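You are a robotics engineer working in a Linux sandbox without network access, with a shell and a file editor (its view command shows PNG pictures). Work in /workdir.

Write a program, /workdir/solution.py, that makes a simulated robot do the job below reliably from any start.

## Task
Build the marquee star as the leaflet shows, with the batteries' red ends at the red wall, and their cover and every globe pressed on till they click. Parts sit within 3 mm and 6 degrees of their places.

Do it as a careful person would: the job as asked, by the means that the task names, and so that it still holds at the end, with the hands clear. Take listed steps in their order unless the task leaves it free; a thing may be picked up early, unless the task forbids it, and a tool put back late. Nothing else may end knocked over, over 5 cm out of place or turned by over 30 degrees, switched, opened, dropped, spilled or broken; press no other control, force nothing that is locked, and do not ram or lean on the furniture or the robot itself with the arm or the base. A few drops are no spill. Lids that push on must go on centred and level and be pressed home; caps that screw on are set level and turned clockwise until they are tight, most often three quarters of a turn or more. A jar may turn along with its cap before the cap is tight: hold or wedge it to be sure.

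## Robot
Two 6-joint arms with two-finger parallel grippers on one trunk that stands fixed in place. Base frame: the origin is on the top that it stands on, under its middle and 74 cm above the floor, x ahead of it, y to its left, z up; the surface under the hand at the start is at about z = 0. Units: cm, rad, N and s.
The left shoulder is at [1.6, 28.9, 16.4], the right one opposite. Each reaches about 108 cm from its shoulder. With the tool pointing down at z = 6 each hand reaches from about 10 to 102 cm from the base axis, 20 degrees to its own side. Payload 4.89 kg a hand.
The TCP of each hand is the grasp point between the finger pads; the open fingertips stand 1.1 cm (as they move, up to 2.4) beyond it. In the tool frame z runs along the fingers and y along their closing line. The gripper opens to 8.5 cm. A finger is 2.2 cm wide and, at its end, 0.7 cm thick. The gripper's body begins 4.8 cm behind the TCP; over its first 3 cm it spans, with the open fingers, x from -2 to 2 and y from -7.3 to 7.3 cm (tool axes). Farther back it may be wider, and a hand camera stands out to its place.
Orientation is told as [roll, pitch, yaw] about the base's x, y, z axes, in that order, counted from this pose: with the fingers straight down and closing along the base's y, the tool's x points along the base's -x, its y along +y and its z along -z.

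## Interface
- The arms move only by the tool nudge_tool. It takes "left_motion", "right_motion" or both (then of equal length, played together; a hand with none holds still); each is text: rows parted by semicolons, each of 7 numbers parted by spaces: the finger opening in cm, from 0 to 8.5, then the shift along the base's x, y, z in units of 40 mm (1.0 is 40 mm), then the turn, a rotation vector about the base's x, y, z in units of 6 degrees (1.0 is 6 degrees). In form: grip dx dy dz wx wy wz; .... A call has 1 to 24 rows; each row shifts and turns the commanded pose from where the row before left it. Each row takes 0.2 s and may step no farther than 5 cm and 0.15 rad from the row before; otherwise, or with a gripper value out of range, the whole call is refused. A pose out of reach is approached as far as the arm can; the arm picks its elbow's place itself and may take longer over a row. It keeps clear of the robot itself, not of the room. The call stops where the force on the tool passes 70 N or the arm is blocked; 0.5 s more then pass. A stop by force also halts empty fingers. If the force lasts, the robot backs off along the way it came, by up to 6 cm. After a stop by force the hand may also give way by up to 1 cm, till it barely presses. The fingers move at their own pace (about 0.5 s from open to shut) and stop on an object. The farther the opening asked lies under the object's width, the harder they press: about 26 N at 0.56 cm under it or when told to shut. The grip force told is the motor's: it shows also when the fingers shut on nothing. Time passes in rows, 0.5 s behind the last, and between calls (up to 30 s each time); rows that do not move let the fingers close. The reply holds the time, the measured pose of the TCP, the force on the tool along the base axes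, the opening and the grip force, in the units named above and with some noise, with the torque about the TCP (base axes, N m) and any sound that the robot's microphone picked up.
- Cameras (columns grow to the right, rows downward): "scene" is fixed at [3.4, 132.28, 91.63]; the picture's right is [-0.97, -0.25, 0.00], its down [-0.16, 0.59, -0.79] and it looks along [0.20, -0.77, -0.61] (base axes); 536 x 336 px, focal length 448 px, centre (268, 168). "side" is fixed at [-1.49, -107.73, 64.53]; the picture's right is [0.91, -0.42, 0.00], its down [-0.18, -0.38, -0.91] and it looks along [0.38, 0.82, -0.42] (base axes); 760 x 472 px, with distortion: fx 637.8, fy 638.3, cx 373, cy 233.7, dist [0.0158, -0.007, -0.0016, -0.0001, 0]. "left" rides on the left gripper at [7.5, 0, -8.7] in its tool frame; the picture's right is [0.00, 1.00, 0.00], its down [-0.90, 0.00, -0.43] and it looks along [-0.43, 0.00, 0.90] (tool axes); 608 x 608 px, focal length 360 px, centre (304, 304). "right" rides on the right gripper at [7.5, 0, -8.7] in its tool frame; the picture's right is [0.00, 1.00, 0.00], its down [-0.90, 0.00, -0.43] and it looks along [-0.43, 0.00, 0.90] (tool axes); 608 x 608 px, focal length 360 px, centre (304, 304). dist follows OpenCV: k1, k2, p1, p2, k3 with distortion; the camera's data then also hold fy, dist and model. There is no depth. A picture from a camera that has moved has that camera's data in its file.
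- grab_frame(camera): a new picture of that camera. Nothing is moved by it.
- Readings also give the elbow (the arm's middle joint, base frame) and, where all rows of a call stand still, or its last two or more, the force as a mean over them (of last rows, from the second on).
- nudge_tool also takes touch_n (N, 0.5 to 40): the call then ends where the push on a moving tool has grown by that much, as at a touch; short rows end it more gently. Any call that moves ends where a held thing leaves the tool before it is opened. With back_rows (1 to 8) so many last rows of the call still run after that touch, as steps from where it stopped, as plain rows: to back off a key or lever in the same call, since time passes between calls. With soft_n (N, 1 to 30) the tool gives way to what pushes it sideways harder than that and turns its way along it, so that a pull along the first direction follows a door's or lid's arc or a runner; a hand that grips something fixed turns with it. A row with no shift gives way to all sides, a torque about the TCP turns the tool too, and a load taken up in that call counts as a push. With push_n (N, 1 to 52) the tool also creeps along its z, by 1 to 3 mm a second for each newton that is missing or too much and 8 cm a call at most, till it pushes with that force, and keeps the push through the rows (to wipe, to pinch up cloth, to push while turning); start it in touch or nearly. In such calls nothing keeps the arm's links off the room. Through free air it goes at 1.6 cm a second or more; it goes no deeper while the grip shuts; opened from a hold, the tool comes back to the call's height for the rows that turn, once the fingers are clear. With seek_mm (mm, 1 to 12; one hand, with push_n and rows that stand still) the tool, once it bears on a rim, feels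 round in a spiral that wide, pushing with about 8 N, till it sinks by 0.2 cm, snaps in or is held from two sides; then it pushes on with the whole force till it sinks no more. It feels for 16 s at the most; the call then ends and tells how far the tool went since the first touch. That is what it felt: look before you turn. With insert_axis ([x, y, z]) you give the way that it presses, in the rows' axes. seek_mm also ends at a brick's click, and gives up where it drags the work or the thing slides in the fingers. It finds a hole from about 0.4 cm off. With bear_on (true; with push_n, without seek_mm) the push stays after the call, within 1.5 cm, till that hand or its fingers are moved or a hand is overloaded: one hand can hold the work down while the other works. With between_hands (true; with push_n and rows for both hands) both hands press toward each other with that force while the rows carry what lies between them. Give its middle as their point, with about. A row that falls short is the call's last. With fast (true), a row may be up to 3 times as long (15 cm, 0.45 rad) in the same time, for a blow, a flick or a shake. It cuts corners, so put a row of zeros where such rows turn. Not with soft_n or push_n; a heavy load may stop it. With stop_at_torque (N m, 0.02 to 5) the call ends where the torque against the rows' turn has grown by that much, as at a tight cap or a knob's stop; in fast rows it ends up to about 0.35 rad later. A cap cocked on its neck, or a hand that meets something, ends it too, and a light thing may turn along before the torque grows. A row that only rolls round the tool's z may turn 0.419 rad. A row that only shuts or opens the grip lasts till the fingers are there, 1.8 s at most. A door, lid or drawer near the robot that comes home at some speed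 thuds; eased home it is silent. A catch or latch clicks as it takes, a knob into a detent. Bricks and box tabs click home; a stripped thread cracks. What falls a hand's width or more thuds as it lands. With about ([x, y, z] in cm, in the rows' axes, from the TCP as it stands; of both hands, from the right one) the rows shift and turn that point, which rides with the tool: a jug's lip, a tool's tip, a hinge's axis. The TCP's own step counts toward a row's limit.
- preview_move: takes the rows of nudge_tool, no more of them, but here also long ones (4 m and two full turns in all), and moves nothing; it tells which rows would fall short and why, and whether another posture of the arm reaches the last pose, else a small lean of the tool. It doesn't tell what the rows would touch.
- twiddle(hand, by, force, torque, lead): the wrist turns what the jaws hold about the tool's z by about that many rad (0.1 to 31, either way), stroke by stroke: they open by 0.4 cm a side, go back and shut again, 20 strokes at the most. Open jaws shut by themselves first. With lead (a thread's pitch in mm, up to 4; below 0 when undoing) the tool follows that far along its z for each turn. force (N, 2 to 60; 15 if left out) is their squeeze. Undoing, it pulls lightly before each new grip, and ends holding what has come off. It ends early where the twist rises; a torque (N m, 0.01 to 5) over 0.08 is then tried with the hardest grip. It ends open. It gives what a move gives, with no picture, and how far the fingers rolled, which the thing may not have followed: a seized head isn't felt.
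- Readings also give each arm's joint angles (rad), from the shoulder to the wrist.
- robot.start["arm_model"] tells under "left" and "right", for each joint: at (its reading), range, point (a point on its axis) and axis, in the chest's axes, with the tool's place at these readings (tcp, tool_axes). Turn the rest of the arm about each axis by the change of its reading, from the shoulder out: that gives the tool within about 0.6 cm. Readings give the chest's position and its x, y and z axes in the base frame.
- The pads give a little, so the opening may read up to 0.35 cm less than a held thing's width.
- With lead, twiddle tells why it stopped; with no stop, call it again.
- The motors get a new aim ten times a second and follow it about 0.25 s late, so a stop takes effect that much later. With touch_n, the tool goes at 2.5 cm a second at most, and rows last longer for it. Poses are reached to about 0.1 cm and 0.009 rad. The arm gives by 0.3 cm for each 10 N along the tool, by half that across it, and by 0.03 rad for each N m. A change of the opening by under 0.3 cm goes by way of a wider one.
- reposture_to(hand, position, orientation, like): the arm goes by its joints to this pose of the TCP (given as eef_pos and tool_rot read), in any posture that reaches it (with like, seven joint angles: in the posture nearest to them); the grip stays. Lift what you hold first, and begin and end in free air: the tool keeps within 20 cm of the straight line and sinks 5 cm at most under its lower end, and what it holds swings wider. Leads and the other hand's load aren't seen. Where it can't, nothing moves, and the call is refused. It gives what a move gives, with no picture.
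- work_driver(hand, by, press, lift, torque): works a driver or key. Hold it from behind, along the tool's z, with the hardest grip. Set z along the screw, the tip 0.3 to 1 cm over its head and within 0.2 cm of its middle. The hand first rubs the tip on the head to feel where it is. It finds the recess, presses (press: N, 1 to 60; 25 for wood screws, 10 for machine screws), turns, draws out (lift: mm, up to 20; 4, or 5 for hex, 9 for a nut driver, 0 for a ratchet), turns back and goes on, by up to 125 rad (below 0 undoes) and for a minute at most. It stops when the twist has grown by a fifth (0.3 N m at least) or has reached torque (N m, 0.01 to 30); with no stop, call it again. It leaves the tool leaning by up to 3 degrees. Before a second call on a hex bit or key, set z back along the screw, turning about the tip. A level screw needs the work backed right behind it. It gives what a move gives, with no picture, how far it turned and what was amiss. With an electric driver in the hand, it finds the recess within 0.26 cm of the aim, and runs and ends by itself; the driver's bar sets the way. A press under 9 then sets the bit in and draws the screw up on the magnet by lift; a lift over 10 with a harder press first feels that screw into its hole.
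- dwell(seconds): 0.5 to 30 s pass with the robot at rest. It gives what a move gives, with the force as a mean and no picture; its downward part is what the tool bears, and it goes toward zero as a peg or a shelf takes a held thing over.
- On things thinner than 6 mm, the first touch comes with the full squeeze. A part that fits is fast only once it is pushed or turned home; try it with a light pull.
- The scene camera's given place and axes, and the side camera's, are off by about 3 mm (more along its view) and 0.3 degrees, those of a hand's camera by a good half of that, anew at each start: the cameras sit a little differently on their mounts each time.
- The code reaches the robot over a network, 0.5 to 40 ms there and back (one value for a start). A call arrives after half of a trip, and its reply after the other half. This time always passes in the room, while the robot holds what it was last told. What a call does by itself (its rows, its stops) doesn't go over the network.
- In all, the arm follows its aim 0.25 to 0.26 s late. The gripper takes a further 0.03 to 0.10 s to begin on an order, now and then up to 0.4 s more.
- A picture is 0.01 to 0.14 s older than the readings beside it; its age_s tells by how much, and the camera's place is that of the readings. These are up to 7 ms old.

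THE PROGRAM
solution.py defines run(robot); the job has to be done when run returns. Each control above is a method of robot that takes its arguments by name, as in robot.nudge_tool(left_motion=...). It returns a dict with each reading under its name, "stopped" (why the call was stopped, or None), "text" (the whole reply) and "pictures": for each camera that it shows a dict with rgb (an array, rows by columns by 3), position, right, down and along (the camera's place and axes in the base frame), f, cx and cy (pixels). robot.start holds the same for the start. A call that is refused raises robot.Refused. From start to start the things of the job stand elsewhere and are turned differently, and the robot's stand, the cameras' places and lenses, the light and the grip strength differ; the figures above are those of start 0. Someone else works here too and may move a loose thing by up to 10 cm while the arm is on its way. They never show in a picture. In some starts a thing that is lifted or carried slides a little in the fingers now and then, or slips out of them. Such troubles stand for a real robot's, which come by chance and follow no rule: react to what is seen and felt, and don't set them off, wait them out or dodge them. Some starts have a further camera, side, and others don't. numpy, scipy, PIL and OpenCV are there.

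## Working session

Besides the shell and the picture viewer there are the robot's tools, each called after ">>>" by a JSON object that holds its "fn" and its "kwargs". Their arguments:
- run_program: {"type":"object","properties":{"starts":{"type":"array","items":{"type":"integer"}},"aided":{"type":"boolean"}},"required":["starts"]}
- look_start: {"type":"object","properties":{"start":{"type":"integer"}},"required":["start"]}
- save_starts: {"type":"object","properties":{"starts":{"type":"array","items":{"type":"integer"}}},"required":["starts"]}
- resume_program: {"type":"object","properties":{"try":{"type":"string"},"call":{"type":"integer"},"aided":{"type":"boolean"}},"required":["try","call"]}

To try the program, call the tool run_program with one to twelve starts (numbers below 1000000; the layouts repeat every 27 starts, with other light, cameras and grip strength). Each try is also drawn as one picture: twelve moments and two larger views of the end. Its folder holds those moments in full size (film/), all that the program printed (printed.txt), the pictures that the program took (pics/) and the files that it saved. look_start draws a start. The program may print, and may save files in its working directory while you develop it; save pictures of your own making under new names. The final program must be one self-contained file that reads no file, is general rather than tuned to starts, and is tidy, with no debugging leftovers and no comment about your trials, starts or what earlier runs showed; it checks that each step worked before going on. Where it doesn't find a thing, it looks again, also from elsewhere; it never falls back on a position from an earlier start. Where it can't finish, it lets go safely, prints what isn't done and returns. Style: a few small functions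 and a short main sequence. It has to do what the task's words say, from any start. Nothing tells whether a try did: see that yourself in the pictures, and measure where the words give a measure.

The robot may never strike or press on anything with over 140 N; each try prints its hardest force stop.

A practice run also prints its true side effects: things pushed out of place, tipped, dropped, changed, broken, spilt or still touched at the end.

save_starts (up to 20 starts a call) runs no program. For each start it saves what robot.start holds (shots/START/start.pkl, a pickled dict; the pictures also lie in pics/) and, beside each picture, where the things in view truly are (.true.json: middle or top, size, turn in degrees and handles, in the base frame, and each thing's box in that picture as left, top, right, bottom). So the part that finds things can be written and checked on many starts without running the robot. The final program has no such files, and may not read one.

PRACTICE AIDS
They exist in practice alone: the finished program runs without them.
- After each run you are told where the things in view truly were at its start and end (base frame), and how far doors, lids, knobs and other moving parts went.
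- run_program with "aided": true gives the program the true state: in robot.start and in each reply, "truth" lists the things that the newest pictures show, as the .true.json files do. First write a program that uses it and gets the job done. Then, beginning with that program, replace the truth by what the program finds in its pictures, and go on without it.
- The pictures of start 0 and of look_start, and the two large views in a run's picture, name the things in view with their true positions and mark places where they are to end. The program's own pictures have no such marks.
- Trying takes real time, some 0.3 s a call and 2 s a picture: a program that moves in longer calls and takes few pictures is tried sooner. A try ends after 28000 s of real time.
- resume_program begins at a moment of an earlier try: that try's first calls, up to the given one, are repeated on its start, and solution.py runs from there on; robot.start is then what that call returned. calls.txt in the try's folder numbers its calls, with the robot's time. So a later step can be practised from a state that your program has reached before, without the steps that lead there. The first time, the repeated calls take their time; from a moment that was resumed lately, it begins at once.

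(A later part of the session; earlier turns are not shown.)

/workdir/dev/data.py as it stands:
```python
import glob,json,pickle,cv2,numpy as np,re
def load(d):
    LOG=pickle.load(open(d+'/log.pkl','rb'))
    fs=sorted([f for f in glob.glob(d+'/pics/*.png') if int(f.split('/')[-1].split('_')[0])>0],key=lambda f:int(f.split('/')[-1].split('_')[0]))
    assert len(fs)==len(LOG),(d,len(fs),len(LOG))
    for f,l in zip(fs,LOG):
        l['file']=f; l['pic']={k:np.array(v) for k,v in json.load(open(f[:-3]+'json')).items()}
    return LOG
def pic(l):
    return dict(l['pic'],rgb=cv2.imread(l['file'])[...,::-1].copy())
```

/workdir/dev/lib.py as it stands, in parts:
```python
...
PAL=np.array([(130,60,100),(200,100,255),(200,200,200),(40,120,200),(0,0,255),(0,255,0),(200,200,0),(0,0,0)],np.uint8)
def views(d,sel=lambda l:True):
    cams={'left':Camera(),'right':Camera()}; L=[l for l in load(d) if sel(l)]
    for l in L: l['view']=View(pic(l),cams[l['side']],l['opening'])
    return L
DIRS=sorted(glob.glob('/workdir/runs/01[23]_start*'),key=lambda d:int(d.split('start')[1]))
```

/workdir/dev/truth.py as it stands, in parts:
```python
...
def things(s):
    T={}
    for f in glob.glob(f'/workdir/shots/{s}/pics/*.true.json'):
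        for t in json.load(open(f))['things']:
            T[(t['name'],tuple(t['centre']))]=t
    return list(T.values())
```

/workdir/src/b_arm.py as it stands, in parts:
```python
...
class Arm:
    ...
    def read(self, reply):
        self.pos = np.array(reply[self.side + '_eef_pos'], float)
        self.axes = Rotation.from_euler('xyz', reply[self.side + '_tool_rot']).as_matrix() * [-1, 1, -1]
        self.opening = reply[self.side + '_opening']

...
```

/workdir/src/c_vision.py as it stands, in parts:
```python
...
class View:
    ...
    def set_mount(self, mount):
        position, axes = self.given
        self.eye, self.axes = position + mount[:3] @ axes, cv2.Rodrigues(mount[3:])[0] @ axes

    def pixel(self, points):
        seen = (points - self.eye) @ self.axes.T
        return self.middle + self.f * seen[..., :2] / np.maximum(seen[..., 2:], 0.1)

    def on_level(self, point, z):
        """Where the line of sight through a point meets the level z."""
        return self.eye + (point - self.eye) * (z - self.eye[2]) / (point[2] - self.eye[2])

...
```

```bash
cd /workdir && cat src/d_find.py dev/lib.py dev/t2.py dev/truth.py
```

```text
# ---------------------------------------------------------------- finding

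@dataclass
class Part:
    """A loose part. A battery's yaw points to its red end; a lying globe's neck points away from its yaw."""
    kind: str
    pose: np.ndarray
    quality: float


@dataclass
class Leaflet:
    """The leaflet's easel: the middle of its front edge on the table, and the direction in which it leans."""
    pose: np.ndarray

    def own(self, points):
        return (points[..., :2] - self.pose[:2]) @ turned(self.pose[3])[:2, :2]

    def pushed_off(self, point, margin):
        """The nearest point before or beside the easel that keeps this margin."""
        x, y = self.own(point)
        half = LEAFLET_SIZE[1] / 2 + margin
        if x > -margin and abs(y) < half:
            x, y = (-margin, y) if x + margin < half - abs(y) else (x, np.sign(y) * half)
        return placed([x, y, 0], self.pose)[:2]

    def points(self):
        depth, width, height = LEAFLET_SIZE
        back, side, up = np.mgrid[0:depth:1.0, -width / 2:width / 2 + 0.1:1.0, 0:height:1.0]
        solid = up <= back * np.tan(deg(63))
        return placed(np.stack([back, side, up], -1)[solid & ~ndimage.binary_erosion(solid)], self.pose)


def find_leaflet(views):
    """The leaflet has a straight front edge on the mat, and teal stars on the slope behind it."""
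    covered = np.float32(share_from_above(views, [MAT], 0) < 0.45)
    front = box_corners(8, LEAFLET_SIZE[1]) + [4, 0, 0]
    up, side = np.mgrid[1:10:0.5, -20:20:0.5].reshape(2, -1)
    for x, y, yaw in matches(covered, front, deg(np.arange(-40, 41, 2)), 2.5, 0.3):
        pose = np.array([x, y, 0, yaw, 0])
        colours = np.array([view.colour_at(placed(np.c_[up / 2, side, up], pose)) for view in views])
        seen = (colours != HIDDEN).sum()
        if np.isin(colours, [GREY, TEAL]).sum() > 0.8 * seen and (colours == TEAL).sum() > 0.015 * seen:
            return Leaflet(np.r_[placed([-0.5, 0, 0], pose), yaw, 0])
    return None


def find_star(views, colour, z):
    """The rough pose of the large star of this colour, or None."""
    found = matches(share_from_above(views, [colour], z), FACE, deg(np.arange(0, 72, 3)), 3, 0.45)
    return np.array([*found[0][:2], z, found[0][2], 0]) if found else None


def fit_rim(views, guess, reaches=(8, 4, 2), mount=()):
    return fit(views, rim_outline, at_height(guess, RIM), [0.5, 0.5, 0, 0.03, 0, *mount], reaches, BRIGHT)


def red_wall_yaw(views, star):
    """Of the body's five turns, the one that has the red wall on its right; None if no red is seen."""
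    wall = np.array([[x, -2.8, z] for x in np.linspace(-2.2, 2.2, 12) for z in (1.8, 2.1, 2.39)])
    yaws = star[3] + np.arange(5) * 2 * PI / 5
    red = [sum((view.colour_at(placed(wall, [*star[:2], 0, yaw, 0])) == RED).sum() for view in views) for yaw in yaws]
    return yaws[np.argmax(red)] if max(red) > 12 else None


def share(view, points, colours):
    """The share of these points that the view shows in one of the colours."""
    return np.isin(view.colour_at(points), colours).mean()


def globe_pose(view, centre, colours):
    """Tells by the neck whether a globe stands or lies, and which way."""
    spots = np.vstack([circle(r, z, 10) for r in (0.25, 0.55) for z in (-1.3, -1.6, -1.9)])
    flanks = np.array([[0, side, z] for side in (-1.05, 1.05) for z in (-1.3, -1.6, -1.9)] + [[0, 0, -2.8]])
    sight = (centre - view.eye) / np.linalg.norm(centre - view.eye)

    def evidence(pose):
        neck = placed(spots, pose)
        neck = neck[np.linalg.norm(np.cross(neck - centre, sight), axis=1) > BALL + 0.08]
        shown = 2 * np.isin(view.colour_at(neck), colours).sum() - len(neck) if len(neck) else 0
        return shown - (30 * share(view, placed(flanks, pose), colours) + 5 if pose[4] else 0)

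    poses = [np.r_[centre, yaw, LYING] for yaw in deg(np.arange(0, 360, 4))]
    scores = np.array([evidence(pose) for pose in poses])
    upright = np.r_[centre, 0, 0]
    if scores.max() <= evidence(upright):
        return upright
    weights = np.maximum(scores - 0.7 * scores.max(), 0)
    return np.r_[centre, bearing(weights @ heading(np.array(poses)[:, 3])), LYING]


def find_globes(view):
    solid = np.isin(view.colour, (PINK, GREY))
    for mask in (ndimage.binary_fill_holes(cv2.morphologyEx(np.uint8(view.colour == PINK), cv2.MORPH_OPEN, None)),
                 solid):
        depth = cv2.distanceTransform(np.uint8(mask), cv2.DIST_L2, 5)
        peaks = ndimage.label((depth == ndimage.maximum_filter(depth, 9)) & (depth > 5))
        for row, column in ndimage.center_of_mass(depth, peaks[0], range(1, peaks[1] + 1)):
            ray = np.r_[([column, row] - view.middle) / view.f, 1] @ view.axes
            distance = view.f * BALL / (depth[round(row), round(column)] + 0.5)
            level = (2.2 - view.eye[2]) / min(ray[2], -1e-3)
            if not 0.7 < distance / level < 1.3:
                continue
            guess = np.r_[view.eye + ray * np.clip(distance, 0.7 * level, 1.05 * level), 0, 0]
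            pose, quality = fit([view], ball_outline, guess, [3, 3, 3, 0, 0], (4, 2, 1.5))
            inside = pose[:3] + np.vstack([circle(r, 0, 16) for r in (0.5, 0.75, 1.0)]) @ view.axes
            around = pose[:3] + circle(1.7) @ view.axes
            pink = share(view, inside, [PINK, RED]) > 0.25
            colours = [PINK, RED] if pink else [GREY]
            if quality > 0.6 and share(view, inside, [GREY, *colours]) > 0.9 and share(view, around, [HIDDEN]) < 0.2:
                yield Part('pink globe' if pink else 'white globe', globe_pose(view, pose[:3], colours), quality)


def find_batteries(view):
    count, labels, stats, _ = cv2.connectedComponentsWithStats(
        cv2.morphologyEx(np.uint8(view.colour == GREEN), cv2.MORPH_OPEN, None))
    for label in np.flatnonzero(stats[1:, cv2.CC_STAT_AREA] > 100) + 1:
        pixels = np.argwhere(labels == label)[:, ::-1]
        points = view.on_level(view.eye + np.c_[(pixels - view.middle) / view.f, np.ones(len(pixels))] @ view.axes, 0.9)
        middle, way = points.mean(0), np.linalg.eigh(np.cov(points.T))[1][:, 2]
        ends = [share(view, middle + np.linspace(1.6, 3.0, 8)[:, None] * sign * way, [RED]) for sign in (1, -1)]
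        way = way * np.sign(ends[0] - ends[1])
        if max(ends) > 0.2 and 0.7 < np.std(points @ way) < 1.8:
            guess = np.r_[middle + 0.5 * way, bearing(way), 0]
            pose, quality = fit([view], hull_outline(BATTERY), guess, [1, 1, 1, 0.2, 0], (6, 4, 2, 2))
            if quality > 0.55 and share(view, placed(1.1 * BATTERY, pose), [HIDDEN]) < 0.1:
                yield Part('battery', pose, quality)


def find_covers(view):
    grey = share_from_above([view], [GREY], 0.3)
    for x, y, yaw in matches(grey, COVER[4:], deg(np.arange(0, 180, 10)), 0.8, 0.5)[:3]:
        fits = [fit([view], hull_outline(COVER), [x, y, 0.3, yaw + turn, 0], [1, 1, 0.5, 0.2, 0], (8, 4, 2))
                for turn in (0, PI / 2)]
        pose, quality = max(fits, key=lambda result: result[1])
        if quality > 0.65 and share(view, placed(COVER, pose), [HIDDEN]) == 0:
            yield Part('cover', pose, quality)
import sys,os; sys.path.insert(0,'/workdir/dev')
import glob
for f in sorted(glob.glob('/workdir/src/[a-d]_*.py')): exec(compile(open(f).read(),f,'exec'))
from data import *
np.set_printoptions(suppress=True,precision=2,linewidth=170)
PAL=np.array([(130,60,100),(200,100,255),(200,200,200),(40,120,200),(0,0,255),(0,255,0),(200,200,0),(0,0,0)],np.uint8)
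def views(d,sel=lambda l:True):
    cams={'left':Camera(),'right':Camera()}; L=[l for l in load(d) if sel(l)]
    for l in L: l['view']=View(pic(l),cams[l['side']],l['opening'])
    return L
DIRS=sorted(glob.glob('/workdir/runs/01[23]_start*'),key=lambda d:int(d.split('start')[1]))
exec(open('/workdir/dev/lib.py').read())
import time
from truth import things
from multiprocessing import Pool
def kind(t): return {'green battery':'battery','battery cover':'cover'}.get(t['name'],t['name'])
def tpose(t):
    c=np.array(t['centre']); k=kind(t)
    if 'globe' in k and not t['tilt']: c[2]=2.05 if c[2]<1.9 else 2.65
    if k=='cover': c[2]=.3
    return c
def one(d):
    out=[]; n=int(d.split('start')[1])
    L=views(d,lambda l:l['side']=='right'); m=np.load(d+'/mount.npy')
    for l in L: l['view'].camera.mount=m; l['view'].set_mount(m)
    T=[t for t in things(n%27) if kind(t) in('battery','cover','pink globe','white globe')]
    seen={i:0 for i in range(len(T))}; t0=time.time(); E=[]; ES=[]
    for j,l in enumerate(L):
        v=l['view']; P=[*find_globes(v),*find_batteries(v),*find_covers(v)]
        hit=False
        for p in P:
            dd=[np.linalg.norm(v.on_level(p.pose[:3],tpose(t)[2])[:2]-tpose(t)[:2])+(kind(t)!=p.kind)*9 for t in T]; i=int(np.argmin(dd)); t=T[i]
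            if dd[i]>1.0: out.append('  FALSE %d %s %s %s q%.2f'%(j,l['tag'][:6],p.kind,p.pose[:3],p.quality)); continue
            if l['tag']=='survey': seen[i]+=1; ES.append(p.pose[2]-tpose(t)[2])
            if 'globe' in p.kind and bool(p.pose[4])!=bool(t['tilt']) and l['tag']=='survey': out.append('  tilt? %d %s %s'%(j,p.kind,p.pose))
            if 'target' in l and gap(l['target']['centre'],t['centre'])<.5:
                hit=True; e=p.pose[:3]-tpose(t); ey=np.degrees(wrap(p.pose[3]-deg(t['yaw']),PI if p.kind=='cover' else 2*PI))
                if 'globe' in p.kind and bool(p.pose[4])!=bool(t['tilt']): out.append('  TILT %d %s %s'%(j,p.kind,p.pose))
                if t['tilt']: out.append('  lying %d %s yaw %.0f truth %.0f z %.2f'%(j,e,np.degrees(p.pose[3]),t['yaw'],p.pose[2]))
                else: E.append((p.kind,*(v.on_level(p.pose[:3],tpose(t)[2])-tpose(t))[:2],e[2],0 if 'globe' in p.kind else ey,p.quality))
        if 'target' in l and not hit: out.append('  MISS %d %s %s'%(j,l['tag'],l['file']))
    out.insert(0,'%s seen %s zstd %.2f %.2f %.0fs'%(d[-7:],list(seen.values()),np.mean(ES),np.std(ES),time.time()-t0))
    for i in seen:
        if not seen[i]: out.append('  UNSEEN %s %s'%(T[i]['name'],T[i]['centre']))
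    return out,E
if __name__=='__main__':
    D=[d for d in DIRS if len(sys.argv)<2 or d.split('start')[1] in sys.argv[1:]]
    with Pool(2) as p: R=p.map(one,D)
    for o,_ in R:
        f=[l for l in o if 'FALSE' in l]; t=[l for l in o if 'tilt?' in l]
        print('\n'.join([l for l in o if l not in f and l not in t]+f[:4])); print('   nfalse',len(f),'ntilt',len(t))
    E=sum([e for _,e in R],[])
    for k in('battery','cover','pink globe','white globe'):
        a=np.array([e[1:] for e in E if e[0]==k]); print(k,len(a),'mean',a.mean(0),'std',a.std(0),'min',a.min(0),'max',a.max(0))
import json,glob,numpy as np
def things(s):
    T={}
    for f in glob.glob(f'/workdir/shots/{s}/pics/*.true.json'):
        for t in json.load(open(f))['things']:
            T[(t['name'],tuple(t['centre']))]=t
    return list(T.values())
```

```bash
cd /workdir && cat dev/data.py dev/c1.py dev/mont.py dev/crop.py; python -c "
import sys; sys.path.insert(0,'dev')
from truth import things
for t in things(0): print(t)
" | cut -c1-260
```

```text
import glob,json,pickle,cv2,numpy as np,re
def load(d):
    LOG=pickle.load(open(d+'/log.pkl','rb'))
    fs=sorted([f for f in glob.glob(d+'/pics/*.png') if int(f.split('/')[-1].split('_')[0])>0],key=lambda f:int(f.split('/')[-1].split('_')[0]))
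    assert len(fs)==len(LOG),(d,len(fs),len(LOG))
    for f,l in zip(fs,LOG):
        l['file']=f; l['pic']={k:np.array(v) for k,v in json.load(open(f[:-3]+'json')).items()}
    return LOG
def pic(l):
    return dict(l['pic'],rgb=cv2.imread(l['file'])[...,::-1].copy())

import pickle
class Leaf:
    def __init__(s,t): s.c=np.array(t['centre'][:2]); s.R=turned(deg(t['yaw']+90))[:2,:2]
    def pushed_off(s,p,m):
        q=(p-s.c)@s.R; h=np.array([9.65,21])+m
        d=h-abs(q)
        if d.min()>0:
            if q[0]+h[0]<d[1]: q[0]=-h[0]
            else: q[1]=np.sign(q[1])*h[1]
        return s.c+s.R@q
def run(robot):
    L,R=Arm(robot,'left'),Arm(robot,'right'); LOG=[]; T={}
    def note(r):
        for t in r['truth']: T[(t['name'],tuple(np.round(np.array(t['centre'])/1).tolist()))]=t
    note(robot.start)
    def shot(a,tag):
        r=robot.grab_frame(camera=a.side); note(r)
        LOG.append(dict(tag=tag,side=a.side,pos=a.pos,axes=a.axes,opening=a.opening,aim=a.aim.copy(),truth=r['truth']))
    for a in (L,R): a.move(at_height(a.aim,max(SURVEY_HEIGHT,a.aim[2])))
    def station(a,x,y,dyaw,pitch):
        p=np.r_[x,y,SURVEY_HEIGHT,0,0.]; p[3]=-a.twist(p)+deg(dyaw); p[4]=deg(pitch)
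        ok=a.move(*a.route(p,SURVEY_HEIGHT),step=4,rest=1)
        if not ok: print('station',a.side,x,y,a.pos)
        shot(a,'survey')
    for s in ((48,25,0,0),(36,25,0,15),(50,52,0,0),(42,60,0,20)): station(L,*s)
    for s in ((52,-40,0,0),(40,-44,15,20),(32,-18,20,20),(22,-2,-30,20),(36,12,-50,15),(48,-12,-20,0)): station(R,*s)
    star=[t for t in T.values() if t['name']=='marquee star'][0]; leaf=Leaf([t for t in T.values() if 'leaflet' in t['name']][0])
    hub=np.array(star['centre'][:2])-1.45*heading(deg(star['yaw']+90))
    for z,dy in ((20,-100),(14,0),(17,110)):
        p=np.r_[hub,z,0,0.]; p[3]=-R.twist(p)+deg(dy)
        if z==20: R.move(*R.route(at_height(p,SURVEY_HEIGHT),SURVEY_HEIGHT),step=4)
        R.move(p,rest=2); shot(R,'cal')
    R.grip=4.0
    for t in list(T.values()):
        n=t['name']
        if not ('globe' in n and 'holder' not in n or 'green' in n or 'cover' in n): continue
        c=np.array(t['centre']); d=c[:2]-R.base; r=np.hypot(*d); ph=bearing(d)
        free='globe' in n and not t['tilt']
        ys=[ph+deg(k) for k in (0,30,-30,60,-60,90,-90)] if free else sorted([deg(t['yaw']+90*k) for k in range(4)],key=lambda y:abs(wrap(y-ph)))
        res=[]; best=None
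        for y in ys[:7 if r<27 else 2]:
            for pt in (0,15,25,35,45):
                pt=pt*(1 if np.cos(y-ph)>-.01 else -1)
                g=R.wound(np.r_[c[:2],0,y,deg(pt)]); g[2]=max(c[2]-.5,.2+1.1*abs(np.sin(g[4]))); g[:3]-=TIP*tool_axes(g)[:,2]
                h=g.copy(); h[:3]-=7*tool_axes(g)[:,2]
                w=R.route(h,CARRY_HEIGHT,leaf)
                if R.reaches(w+[g]):
                    res.append((int(np.degrees(wrap(y-ph))),pt))
                    if best is None or abs(pt)<best[0]: best=(abs(pt),w)
                    break
            else: res.append((int(np.degrees(wrap(y-ph))),None))
            if r>=27 and best: break
        if r<27 or best is None or best[0]: print('REACH',n,'r %.1f ph %.0f'%(r,np.degrees(ph)),res)
        if best and abs((c[:2]-leaf.pushed_off(c[:2],9))).max()<1e-6:
            if not R.move(*best[1],step=4,rest=1): print('move failed',n,R.pos)
            shot(R,n); LOG[-1]['target']=t
    pickle.dump(LOG,open('log.pkl','wb'))
import sys,cv2,numpy as np,pickle
def load(f):
    if f.endswith('.pkl'):
        r=pickle.load(open(f,'rb')); return list(r['pictures'].values())[0]['rgb'][:,:,::-1].copy()
    return cv2.imread(f)
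if __name__=='__main__':
    cols=int(sys.argv[1]); sc=float(sys.argv[2]); fs=sys.argv[3:]
    ims=[cv2.resize(load(f),None,fx=sc,fy=sc,interpolation=cv2.INTER_CUBIC if sc>1 else cv2.INTER_AREA) for f in fs]
    for im,f in zip(ims,fs): cv2.putText(im,f.split('/')[-1],(3,14),0,0.5,(0,255,255),1)
    h=max(i.shape[0] for i in ims); w=max(i.shape[1] for i in ims)
    rows=-(-len(ims)//cols)
    M=np.zeros((rows*h,cols*w,3),np.uint8)
    for k,i in enumerate(ims): M[k//cols*h:k//cols*h+i.shape[0],k%cols*w:k%cols*w+i.shape[1]]=i
    cv2.imwrite('/workdir/v/a.png',M)
import sys,cv2,numpy as np
sys.path.insert(0,'/workdir/dev')
from mont import load
# usage: cols scale size file:x,y ...
cols=int(sys.argv[1]); sc=int(sys.argv[2]); n=int(sys.argv[3]); g=float(sys.argv[4])
ims=[]
for a in sys.argv[5:]:
    f,xy=a.split(':'); x,y=map(int,xy.split(','))
    im=load(f); im=cv2.copyMakeBorder(im,n,n,n,n,0)
    x0,y0=x-n//2,y-n//2
    c=im[y0+n:y0+2*n,x0+n:x0+2*n]
    c=(255*(c/255.)**g).astype(np.uint8)
    c=cv2.resize(c,None,fx=sc,fy=sc,interpolation=cv2.INTER_CUBIC)
    for t in range((x0//20+1)*20,x0+n,20):
        u=int((t-x0+.5)*sc); cv2.line(c,(u,0),(u,8),(0,255,255),1); cv2.putText(c,str(t),(u-12,20),0,0.4,(0,255,255),1)
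    for t in range((y0//20+1)*20,y0+n,20):
        u=int((t-y0+.5)*sc); cv2.line(c,(0,u),(8,u),(0,255,255),1); cv2.putText(c,str(t),(10,u+4),0,0.4,(0,255,255),1)
    ims.append(c)
h=n*sc; rows=-(-len(ims)//cols)
M=np.zeros((rows*h,cols*h,3),np.uint8)
for k,i in enumerate(ims): M[k//cols*h:k//cols*h+h,k%cols*h:k%cols*h+h]=i
cv2.imwrite('/workdir/v/a.png',M)
{'name': 'marquee star', 'centre': [31.8, 16.0, 2.4], 'size': [29.5, 28.0, 4.7], 'yaw': -95.0, 'tilt': 0, 'foot_top_z': [0.0, 4.7], 'box': [297, 0, 507, 115]}
{'name': 'star face', 'centre': [38.6, 56.2, 0.9], 'size': [27.4, 26.0, 1.7], 'yaw': -85.0, 'tilt': 0, 'foot_top_z': [0.0, 1.7]}
{'name': 'green battery', 'centre': [23.9, -26.6, 0.7], 'size': [4.9, 1.4, 1.5], 'yaw': -60.0, 'tilt': 0, 'foot_top_z': [0.0, 1.5]}
{'name': 'green battery', 'centre': [47.3, -20.2, 0.7], 'size': [4.9, 1.4, 1.5], 'yaw': -78.0, 'tilt': 0, 'foot_top_z': [0.0, 1.5], 'box': [0, 120, 28, 141]}
{'name': 'battery cover', 'centre': [10.3, -16.7, 0.5], 'size': [5.9, 5.2, 1.0], 'yaw': 11.0, 'tilt': 0, 'foot_top_z': [0.0, 1.1]}
{'name': 'pink globe', 'centre': [31.8, -6.7, 2.2], 'size': [2.5, 2.5, 3.3], 'yaw': -86.0, 'tilt': 0, 'foot_top_z': [0.6, 3.9]}
{'name': 'white globe', 'centre': [32.1, -11.5, 2.2], 'size': [2.5, 2.5, 3.3], 'yaw': -86.0, 'tilt': 0, 'foot_top_z': [0.6, 3.9]}
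{'name': 'pink globe', 'centre': [27.3, -20.2, 1.2], 'size': [2.5, 2.5, 3.3], 'yaw': -164.0, 'tilt': 73, 'foot_top_z': [-0.8, 3.1]}
{'name': 'white globe', 'centre': [32.4, -16.3, 2.2], 'size': [2.5, 2.5, 3.3], 'yaw': -86.0, 'tilt': 0, 'foot_top_z': [0.6, 3.9]}
{'name': 'pink globe', 'centre': [45.7, -4.3, 1.6], 'size': [2.5, 2.5, 3.3], 'yaw': -50.0, 'tilt': 0, 'foot_top_z': [0.0, 3.3], 'box': [131, 99, 160, 129]}
{'name': 'white globe', 'centre': [33.0, -25.9, 2.2], 'size': [2.5, 2.5, 3.3], 'yaw': -86.0, 'tilt': 0, 'foot_top_z': [0.6, 3.9]}
{'name': 'pink globe', 'centre': [45.9, -12.5, 1.6], 'size': [2.5, 2.5, 3.3], 'yaw': -93.0, 'tilt': 0, 'foot_top_z': [0.0, 3.3], 'box': [48, 102, 82, 131]}
{'name': 'white globe', 'centre': [38.2, -20.7, 2.2], 'size': [2.5, 2.5, 3.3], 'yaw': -86.0, 'tilt': 0, 'foot_top_z': [0.6, 3.9]}
{'name': 'pink globe', 'centre': [43.7, -31.2, 1.6], 'size': [2.5, 2.5, 3.3], 'yaw': 151.0, 'tilt': 0, 'foot_top_z': [0.0, 3.3]}
{'name': 'white globe', 'centre': [37.9, -15.9, 2.2], 'size': [2.5, 2.5, 3.3], 'yaw': -86.0, 'tilt': 0, 'foot_top_z': [0.6, 3.9], 'box': [0, 1, 17, 33]}
{'name': 'star leaflet', 'centre': [64.0, 2.3, 13.3], 'size': [42.0, 19.3, 26.5], 'yaw': -80.0, 'tilt': 0, 'foot_top_z': [0.0, 26.5], 'box': [0, 168, 472, 505]}
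```

View /workdir/v/lay.png

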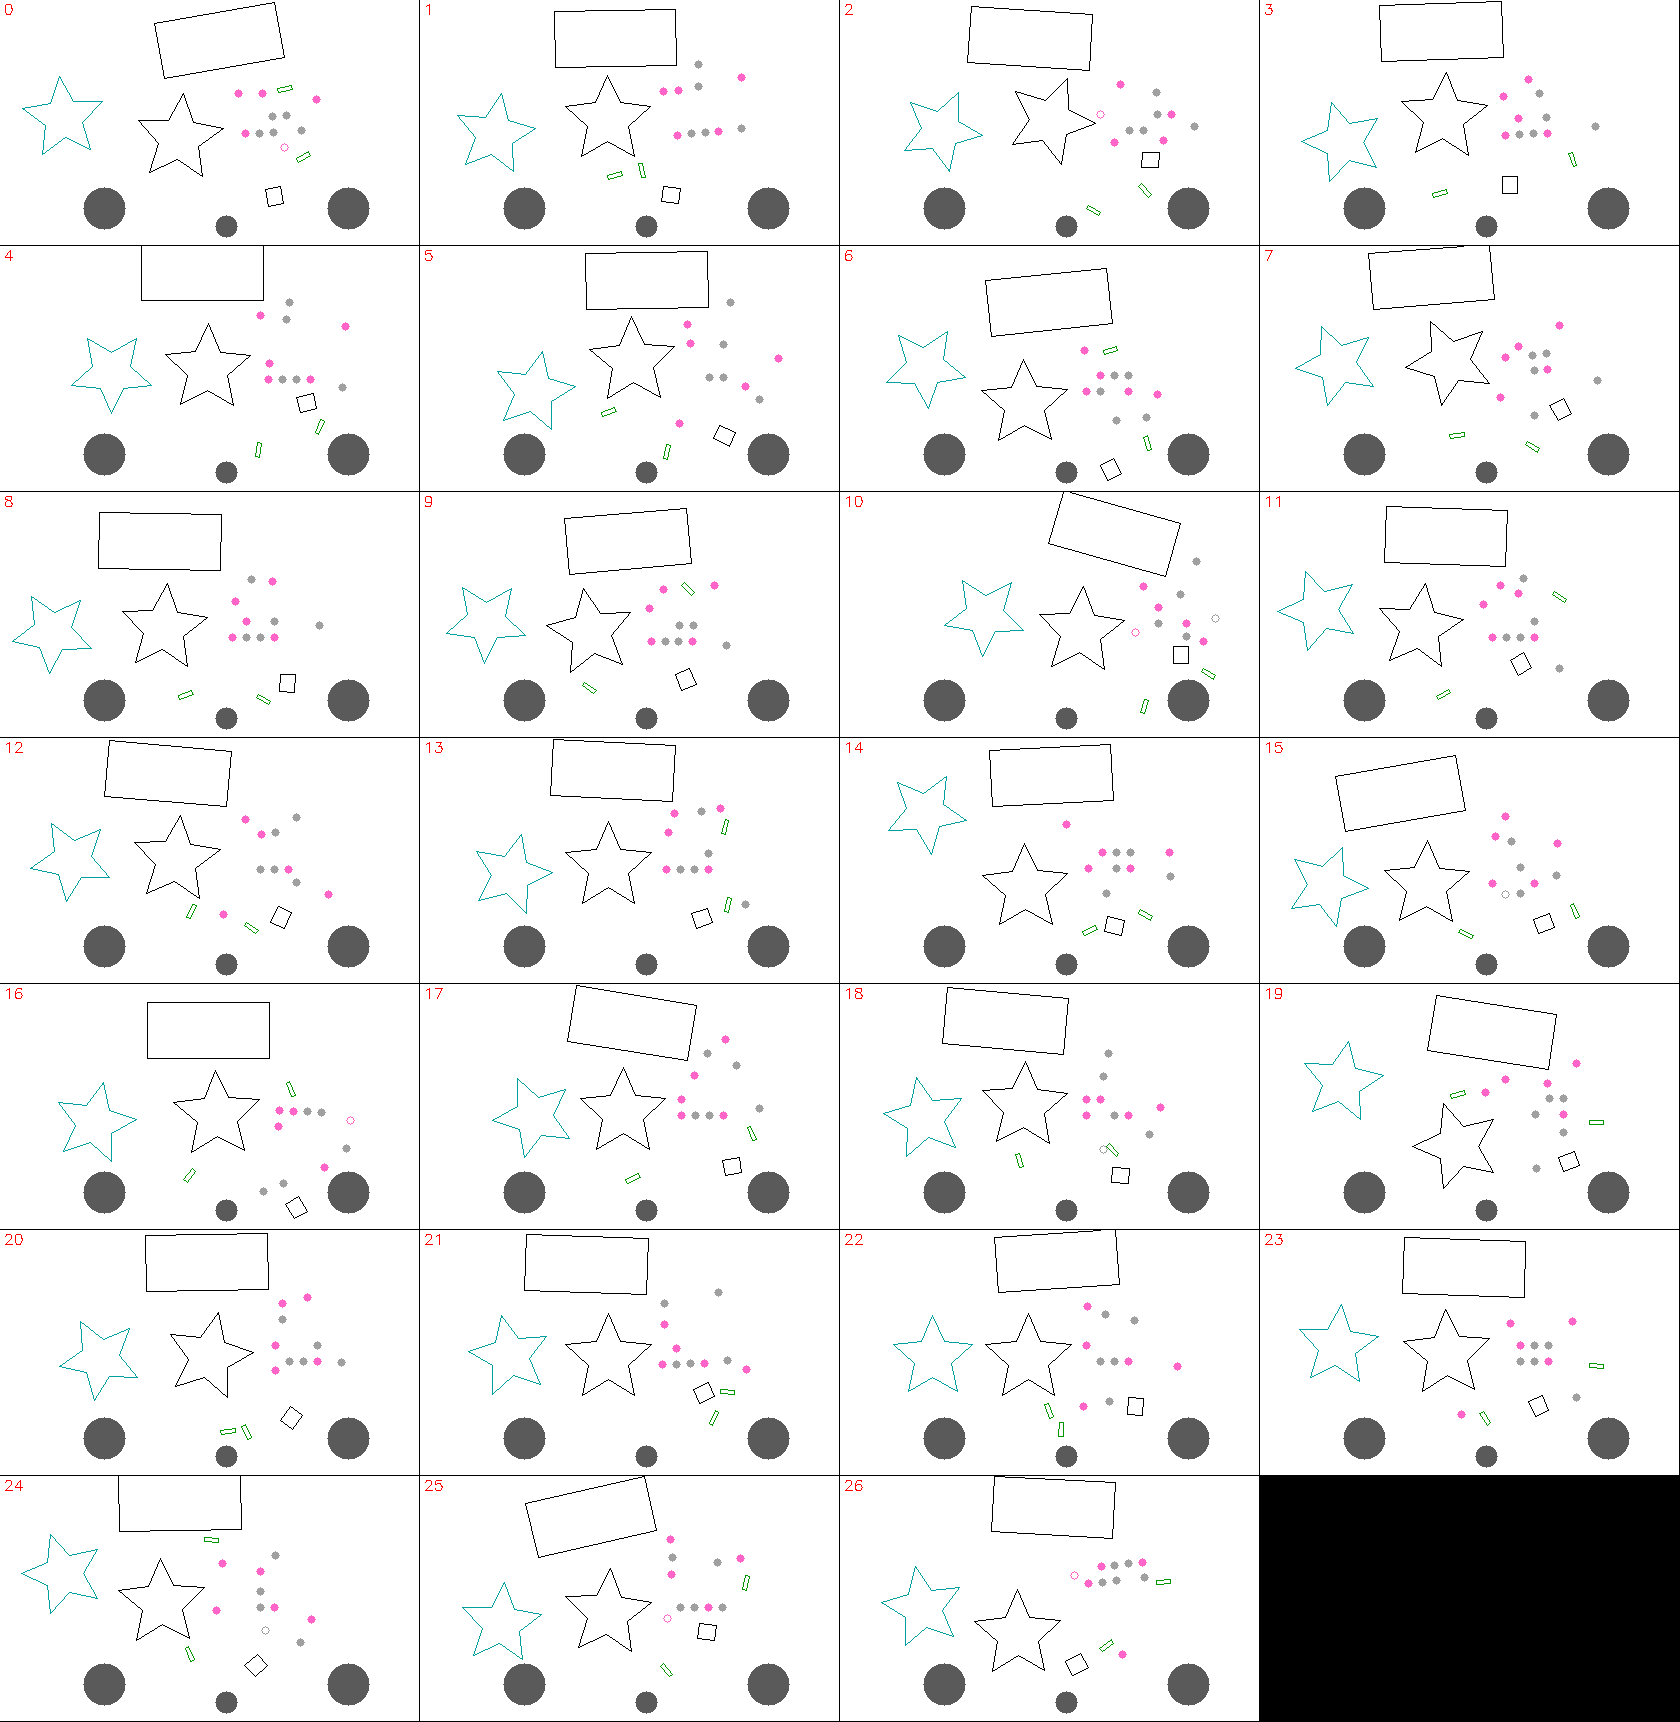

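```bash
cd /workdir && cat > dev/t3.py <<'E'
exec(open('/workdir/dev/lib.py').read())
# close-ups of one kind across the data sets, picture + labels
kind=sys.argv[1]; n0=int(sys.argv[2]); N=int(sys.argv[3]); ims=[]
for d in DIRS[n0:]:
    L=views(d,lambda l:l['side']=='right' and (l['tag']=='survey' or kind in l['tag']))
    m=np.load(d+'/mount.npy')
    for l in [l for l in L if kind in l['tag']][:1]:
        v=l['view']; v.set_mount(m)
        x,y=np.int32(v.pixel(np.array(l['target']['centre']))).clip(110,490)
        a=np.uint8(v.rgb[y-110:y+110,x-110:x+110,::-1]); b=PAL[v.colour][y-110:y+110,x-110:x+110]
        a=a.copy(); cv2.putText(a,d.split('start')[1],(3,14),0,.5,(0,255,255)); ims.append(np.vstack([a,b]))
    if len(ims)>=N: break
while len(ims)%7: ims.append(ims[0]*0)
cv2.imwrite('/workdir/v/a.png',np.vstack([np.hstack(ims[i:i+7]) for i in range(0,len(ims),7)]))
E
python dev/t3.py green 0 14
```

```text
(no output)
```

View /workdir/v/a.png

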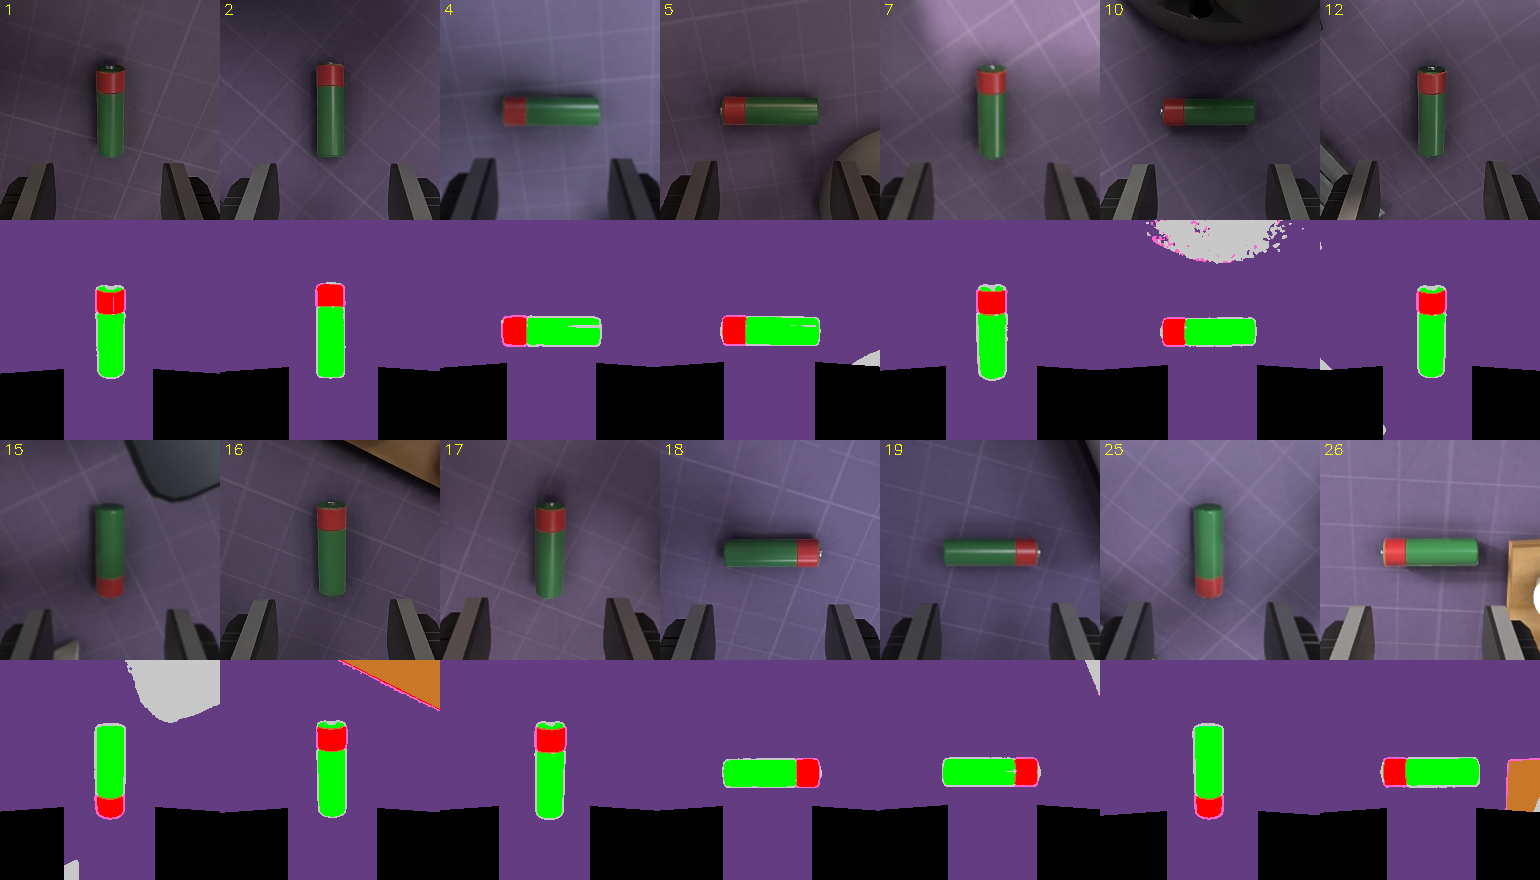

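```bash
cd /workdir && python - <<'E'
import re
p='src/c_vision.py'; s=open(p).read()
s=s.replace("return self.eye + (point - self.eye) * (z - self.eye[2]) / (point[2] - self.eye[2])","return self.eye + (point - self.eye) * (z - self.eye[2]) / (point[..., 2:] - self.eye[2])")
open(p,'w').write(s)
import sys; sys.path.insert(0,'dev')
from truth import things
import collections
for n in range(27):
    print(n,[(t['name'][:7],t['centre'][2],t['tilt']) for t in things(n) if 'batter' in t['name']], collections.Counter(t['name'] for t in things(n) if 'globe' in t['name']).values())
print(set(t['name'] for n in range(27) for t in things(n)))
E
python dev/t3.py cover 0 14
```

```text
0 [('green b', 0.7, 0), ('green b', 0.7, 0), ('battery', 0.5, 0)] dict_values([5, 5])
1 [('green b', 0.7, 0), ('green b', 0.7, 167), ('battery', 0.5, 0)] dict_values([5, 5])
2 [('green b', 0.7, 0), ('green b', 0.7, 0), ('battery', 0.5, 0)] dict_values([5, 5])
3 [('green b', 0.7, 0), ('green b', 0.7, 0), ('battery', 0.5, 0)] dict_values([5, 5])
4 [('green b', 0.7, 0), ('green b', 0.7, 0), ('battery', 0.5, 0)] dict_values([5, 5])
5 [('green b', 0.7, 0), ('green b', 0.7, 0), ('battery', 0.5, 0)] dict_values([5, 5])
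6 [('green b', 0.7, 0), ('green b', 0.7, 0), ('battery', 0.5, 0)] dict_values([5, 5])
7 [('green b', 0.7, 0), ('green b', 0.7, 0), ('battery', 0.5, 0)] dict_values([5, 5])
8 [('green b', 0.7, 0), ('green b', 0.7, 0), ('battery', 0.5, 0)] dict_values([5, 5])
9 [('green b', 0.7, 0), ('green b', 0.7, 0), ('battery', 0.5, 0)] dict_values([5, 5])
10 [('green b', 0.7, 0), ('green b', 0.7, 0), ('battery', 0.5, 0)] dict_values([5, 5])
11 [('green b', 0.7, 0), ('green b', 0.7, 0), ('battery', 0.5, 0)] dict_values([5, 5])
12 [('green b', 0.7, 0), ('green b', 0.7, 0), ('battery', 0.5, 0)] dict_values([5, 5])
13 [('green b', 0.7, 0), ('green b', 0.7, 0), ('battery', 0.5, 0)] dict_values([5, 5])
14 [('green b', 0.7, 0), ('green b', 0.7, 0), ('battery', 0.5, 0)] dict_values([5, 5])
15 [('green b', 0.7, 0), ('green b', 0.7, 0), ('battery', 0.5, 0)] dict_values([5, 5])
16 [('green b', 0.7, 0), ('green b', 0.7, 0), ('battery', 0.5, 0)] dict_values([5, 5])
17 [('green b', 0.7, 0), ('green b', 0.7, 0), ('battery', 0.5, 0)] dict_values([5, 5])
18 [('green b', 0.7, 0), ('green b', 0.7, 0), ('battery', 0.5, 0)] dict_values([5, 5])
19 [('green b', 0.7, 0), ('green b', 0.7, 0), ('battery', 0.5, 0)] dict_values([5, 5])
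20 [('green b', 0.7, 0), ('green b', 0.7, 0), ('battery', 0.5, 0)] dict_values([5, 5])
21 [('green b', 0.7, 0), ('green b', 0.7, 0), ('battery', 0.5, 0)] dict_values([5, 5])
22 [('green b', 0.7, 0), ('green b', 0.7, 0), ('battery', 0.5, 0)] dict_values([5, 5])
23 [('green b', 0.7, 0), ('green b', 0.7, 0), ('battery', 0.5, 0)] dict_values([5, 5])
24 [('green b', 0.7, 0), ('green b', 0.7, 0), ('battery', 0.5, 0)] dict_values([5, 5])
25 [('green b', 0.7, 0), ('green b', 0.7, 0), ('battery', 0.5, 0)] dict_values([5, 5])
26 [('green b', 0.7, 0), ('green b', 0.7, 80), ('battery', 0.5, 0)] dict_values([5, 5])
{'marquee star', 'star face', 'green battery', 'star leaflet', 'battery cover', 'white globe', 'pink globe'}
```

View /workdir/v/a.png

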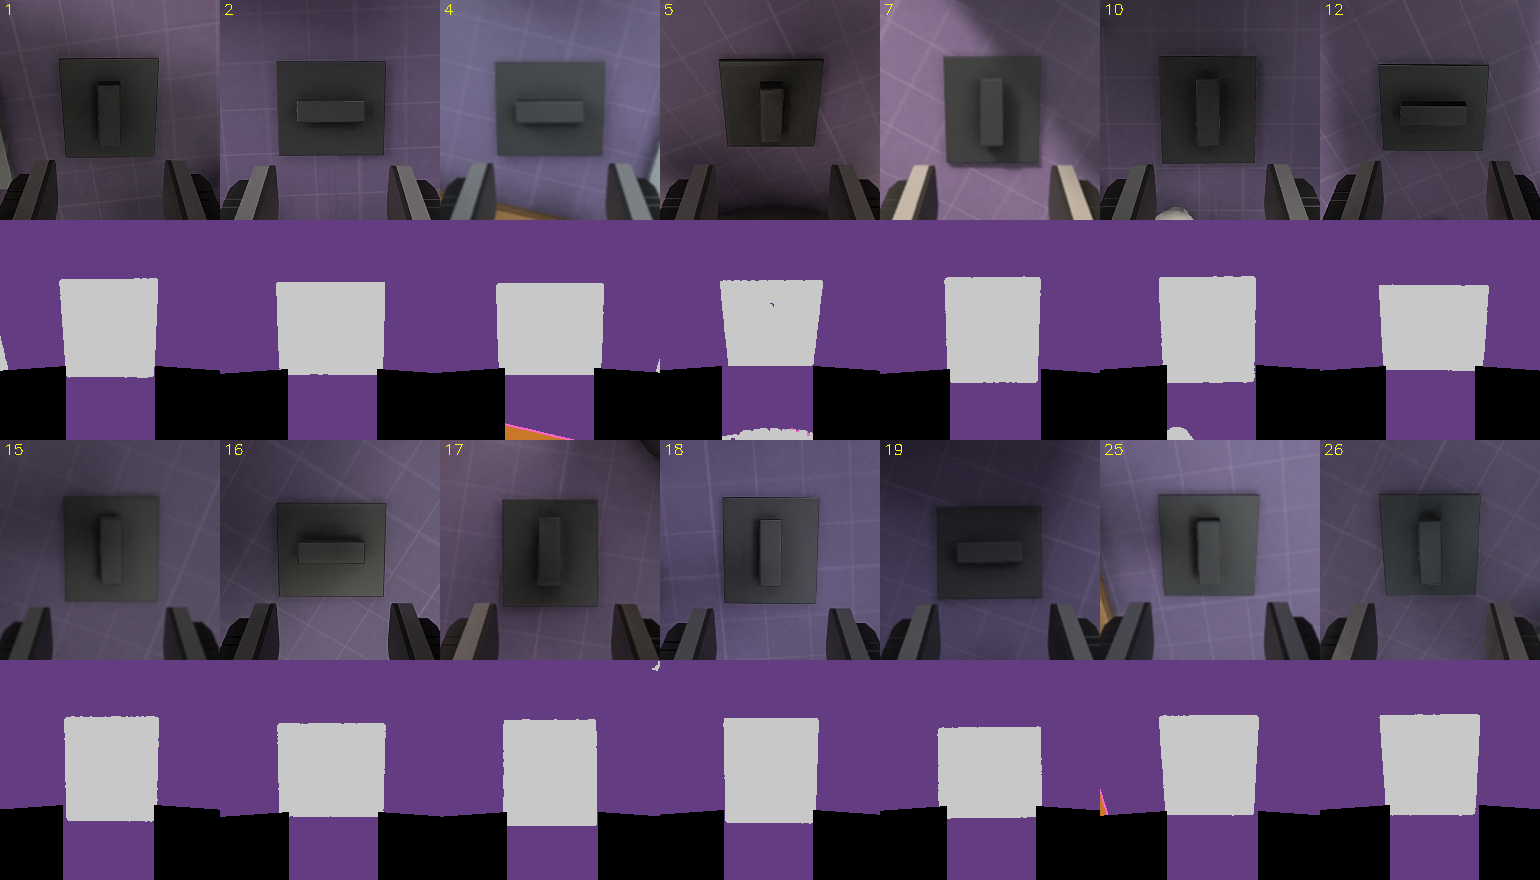

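```bash
cd /workdir && python dev/t3.py pink 0 14
```

```text
(no output)
```

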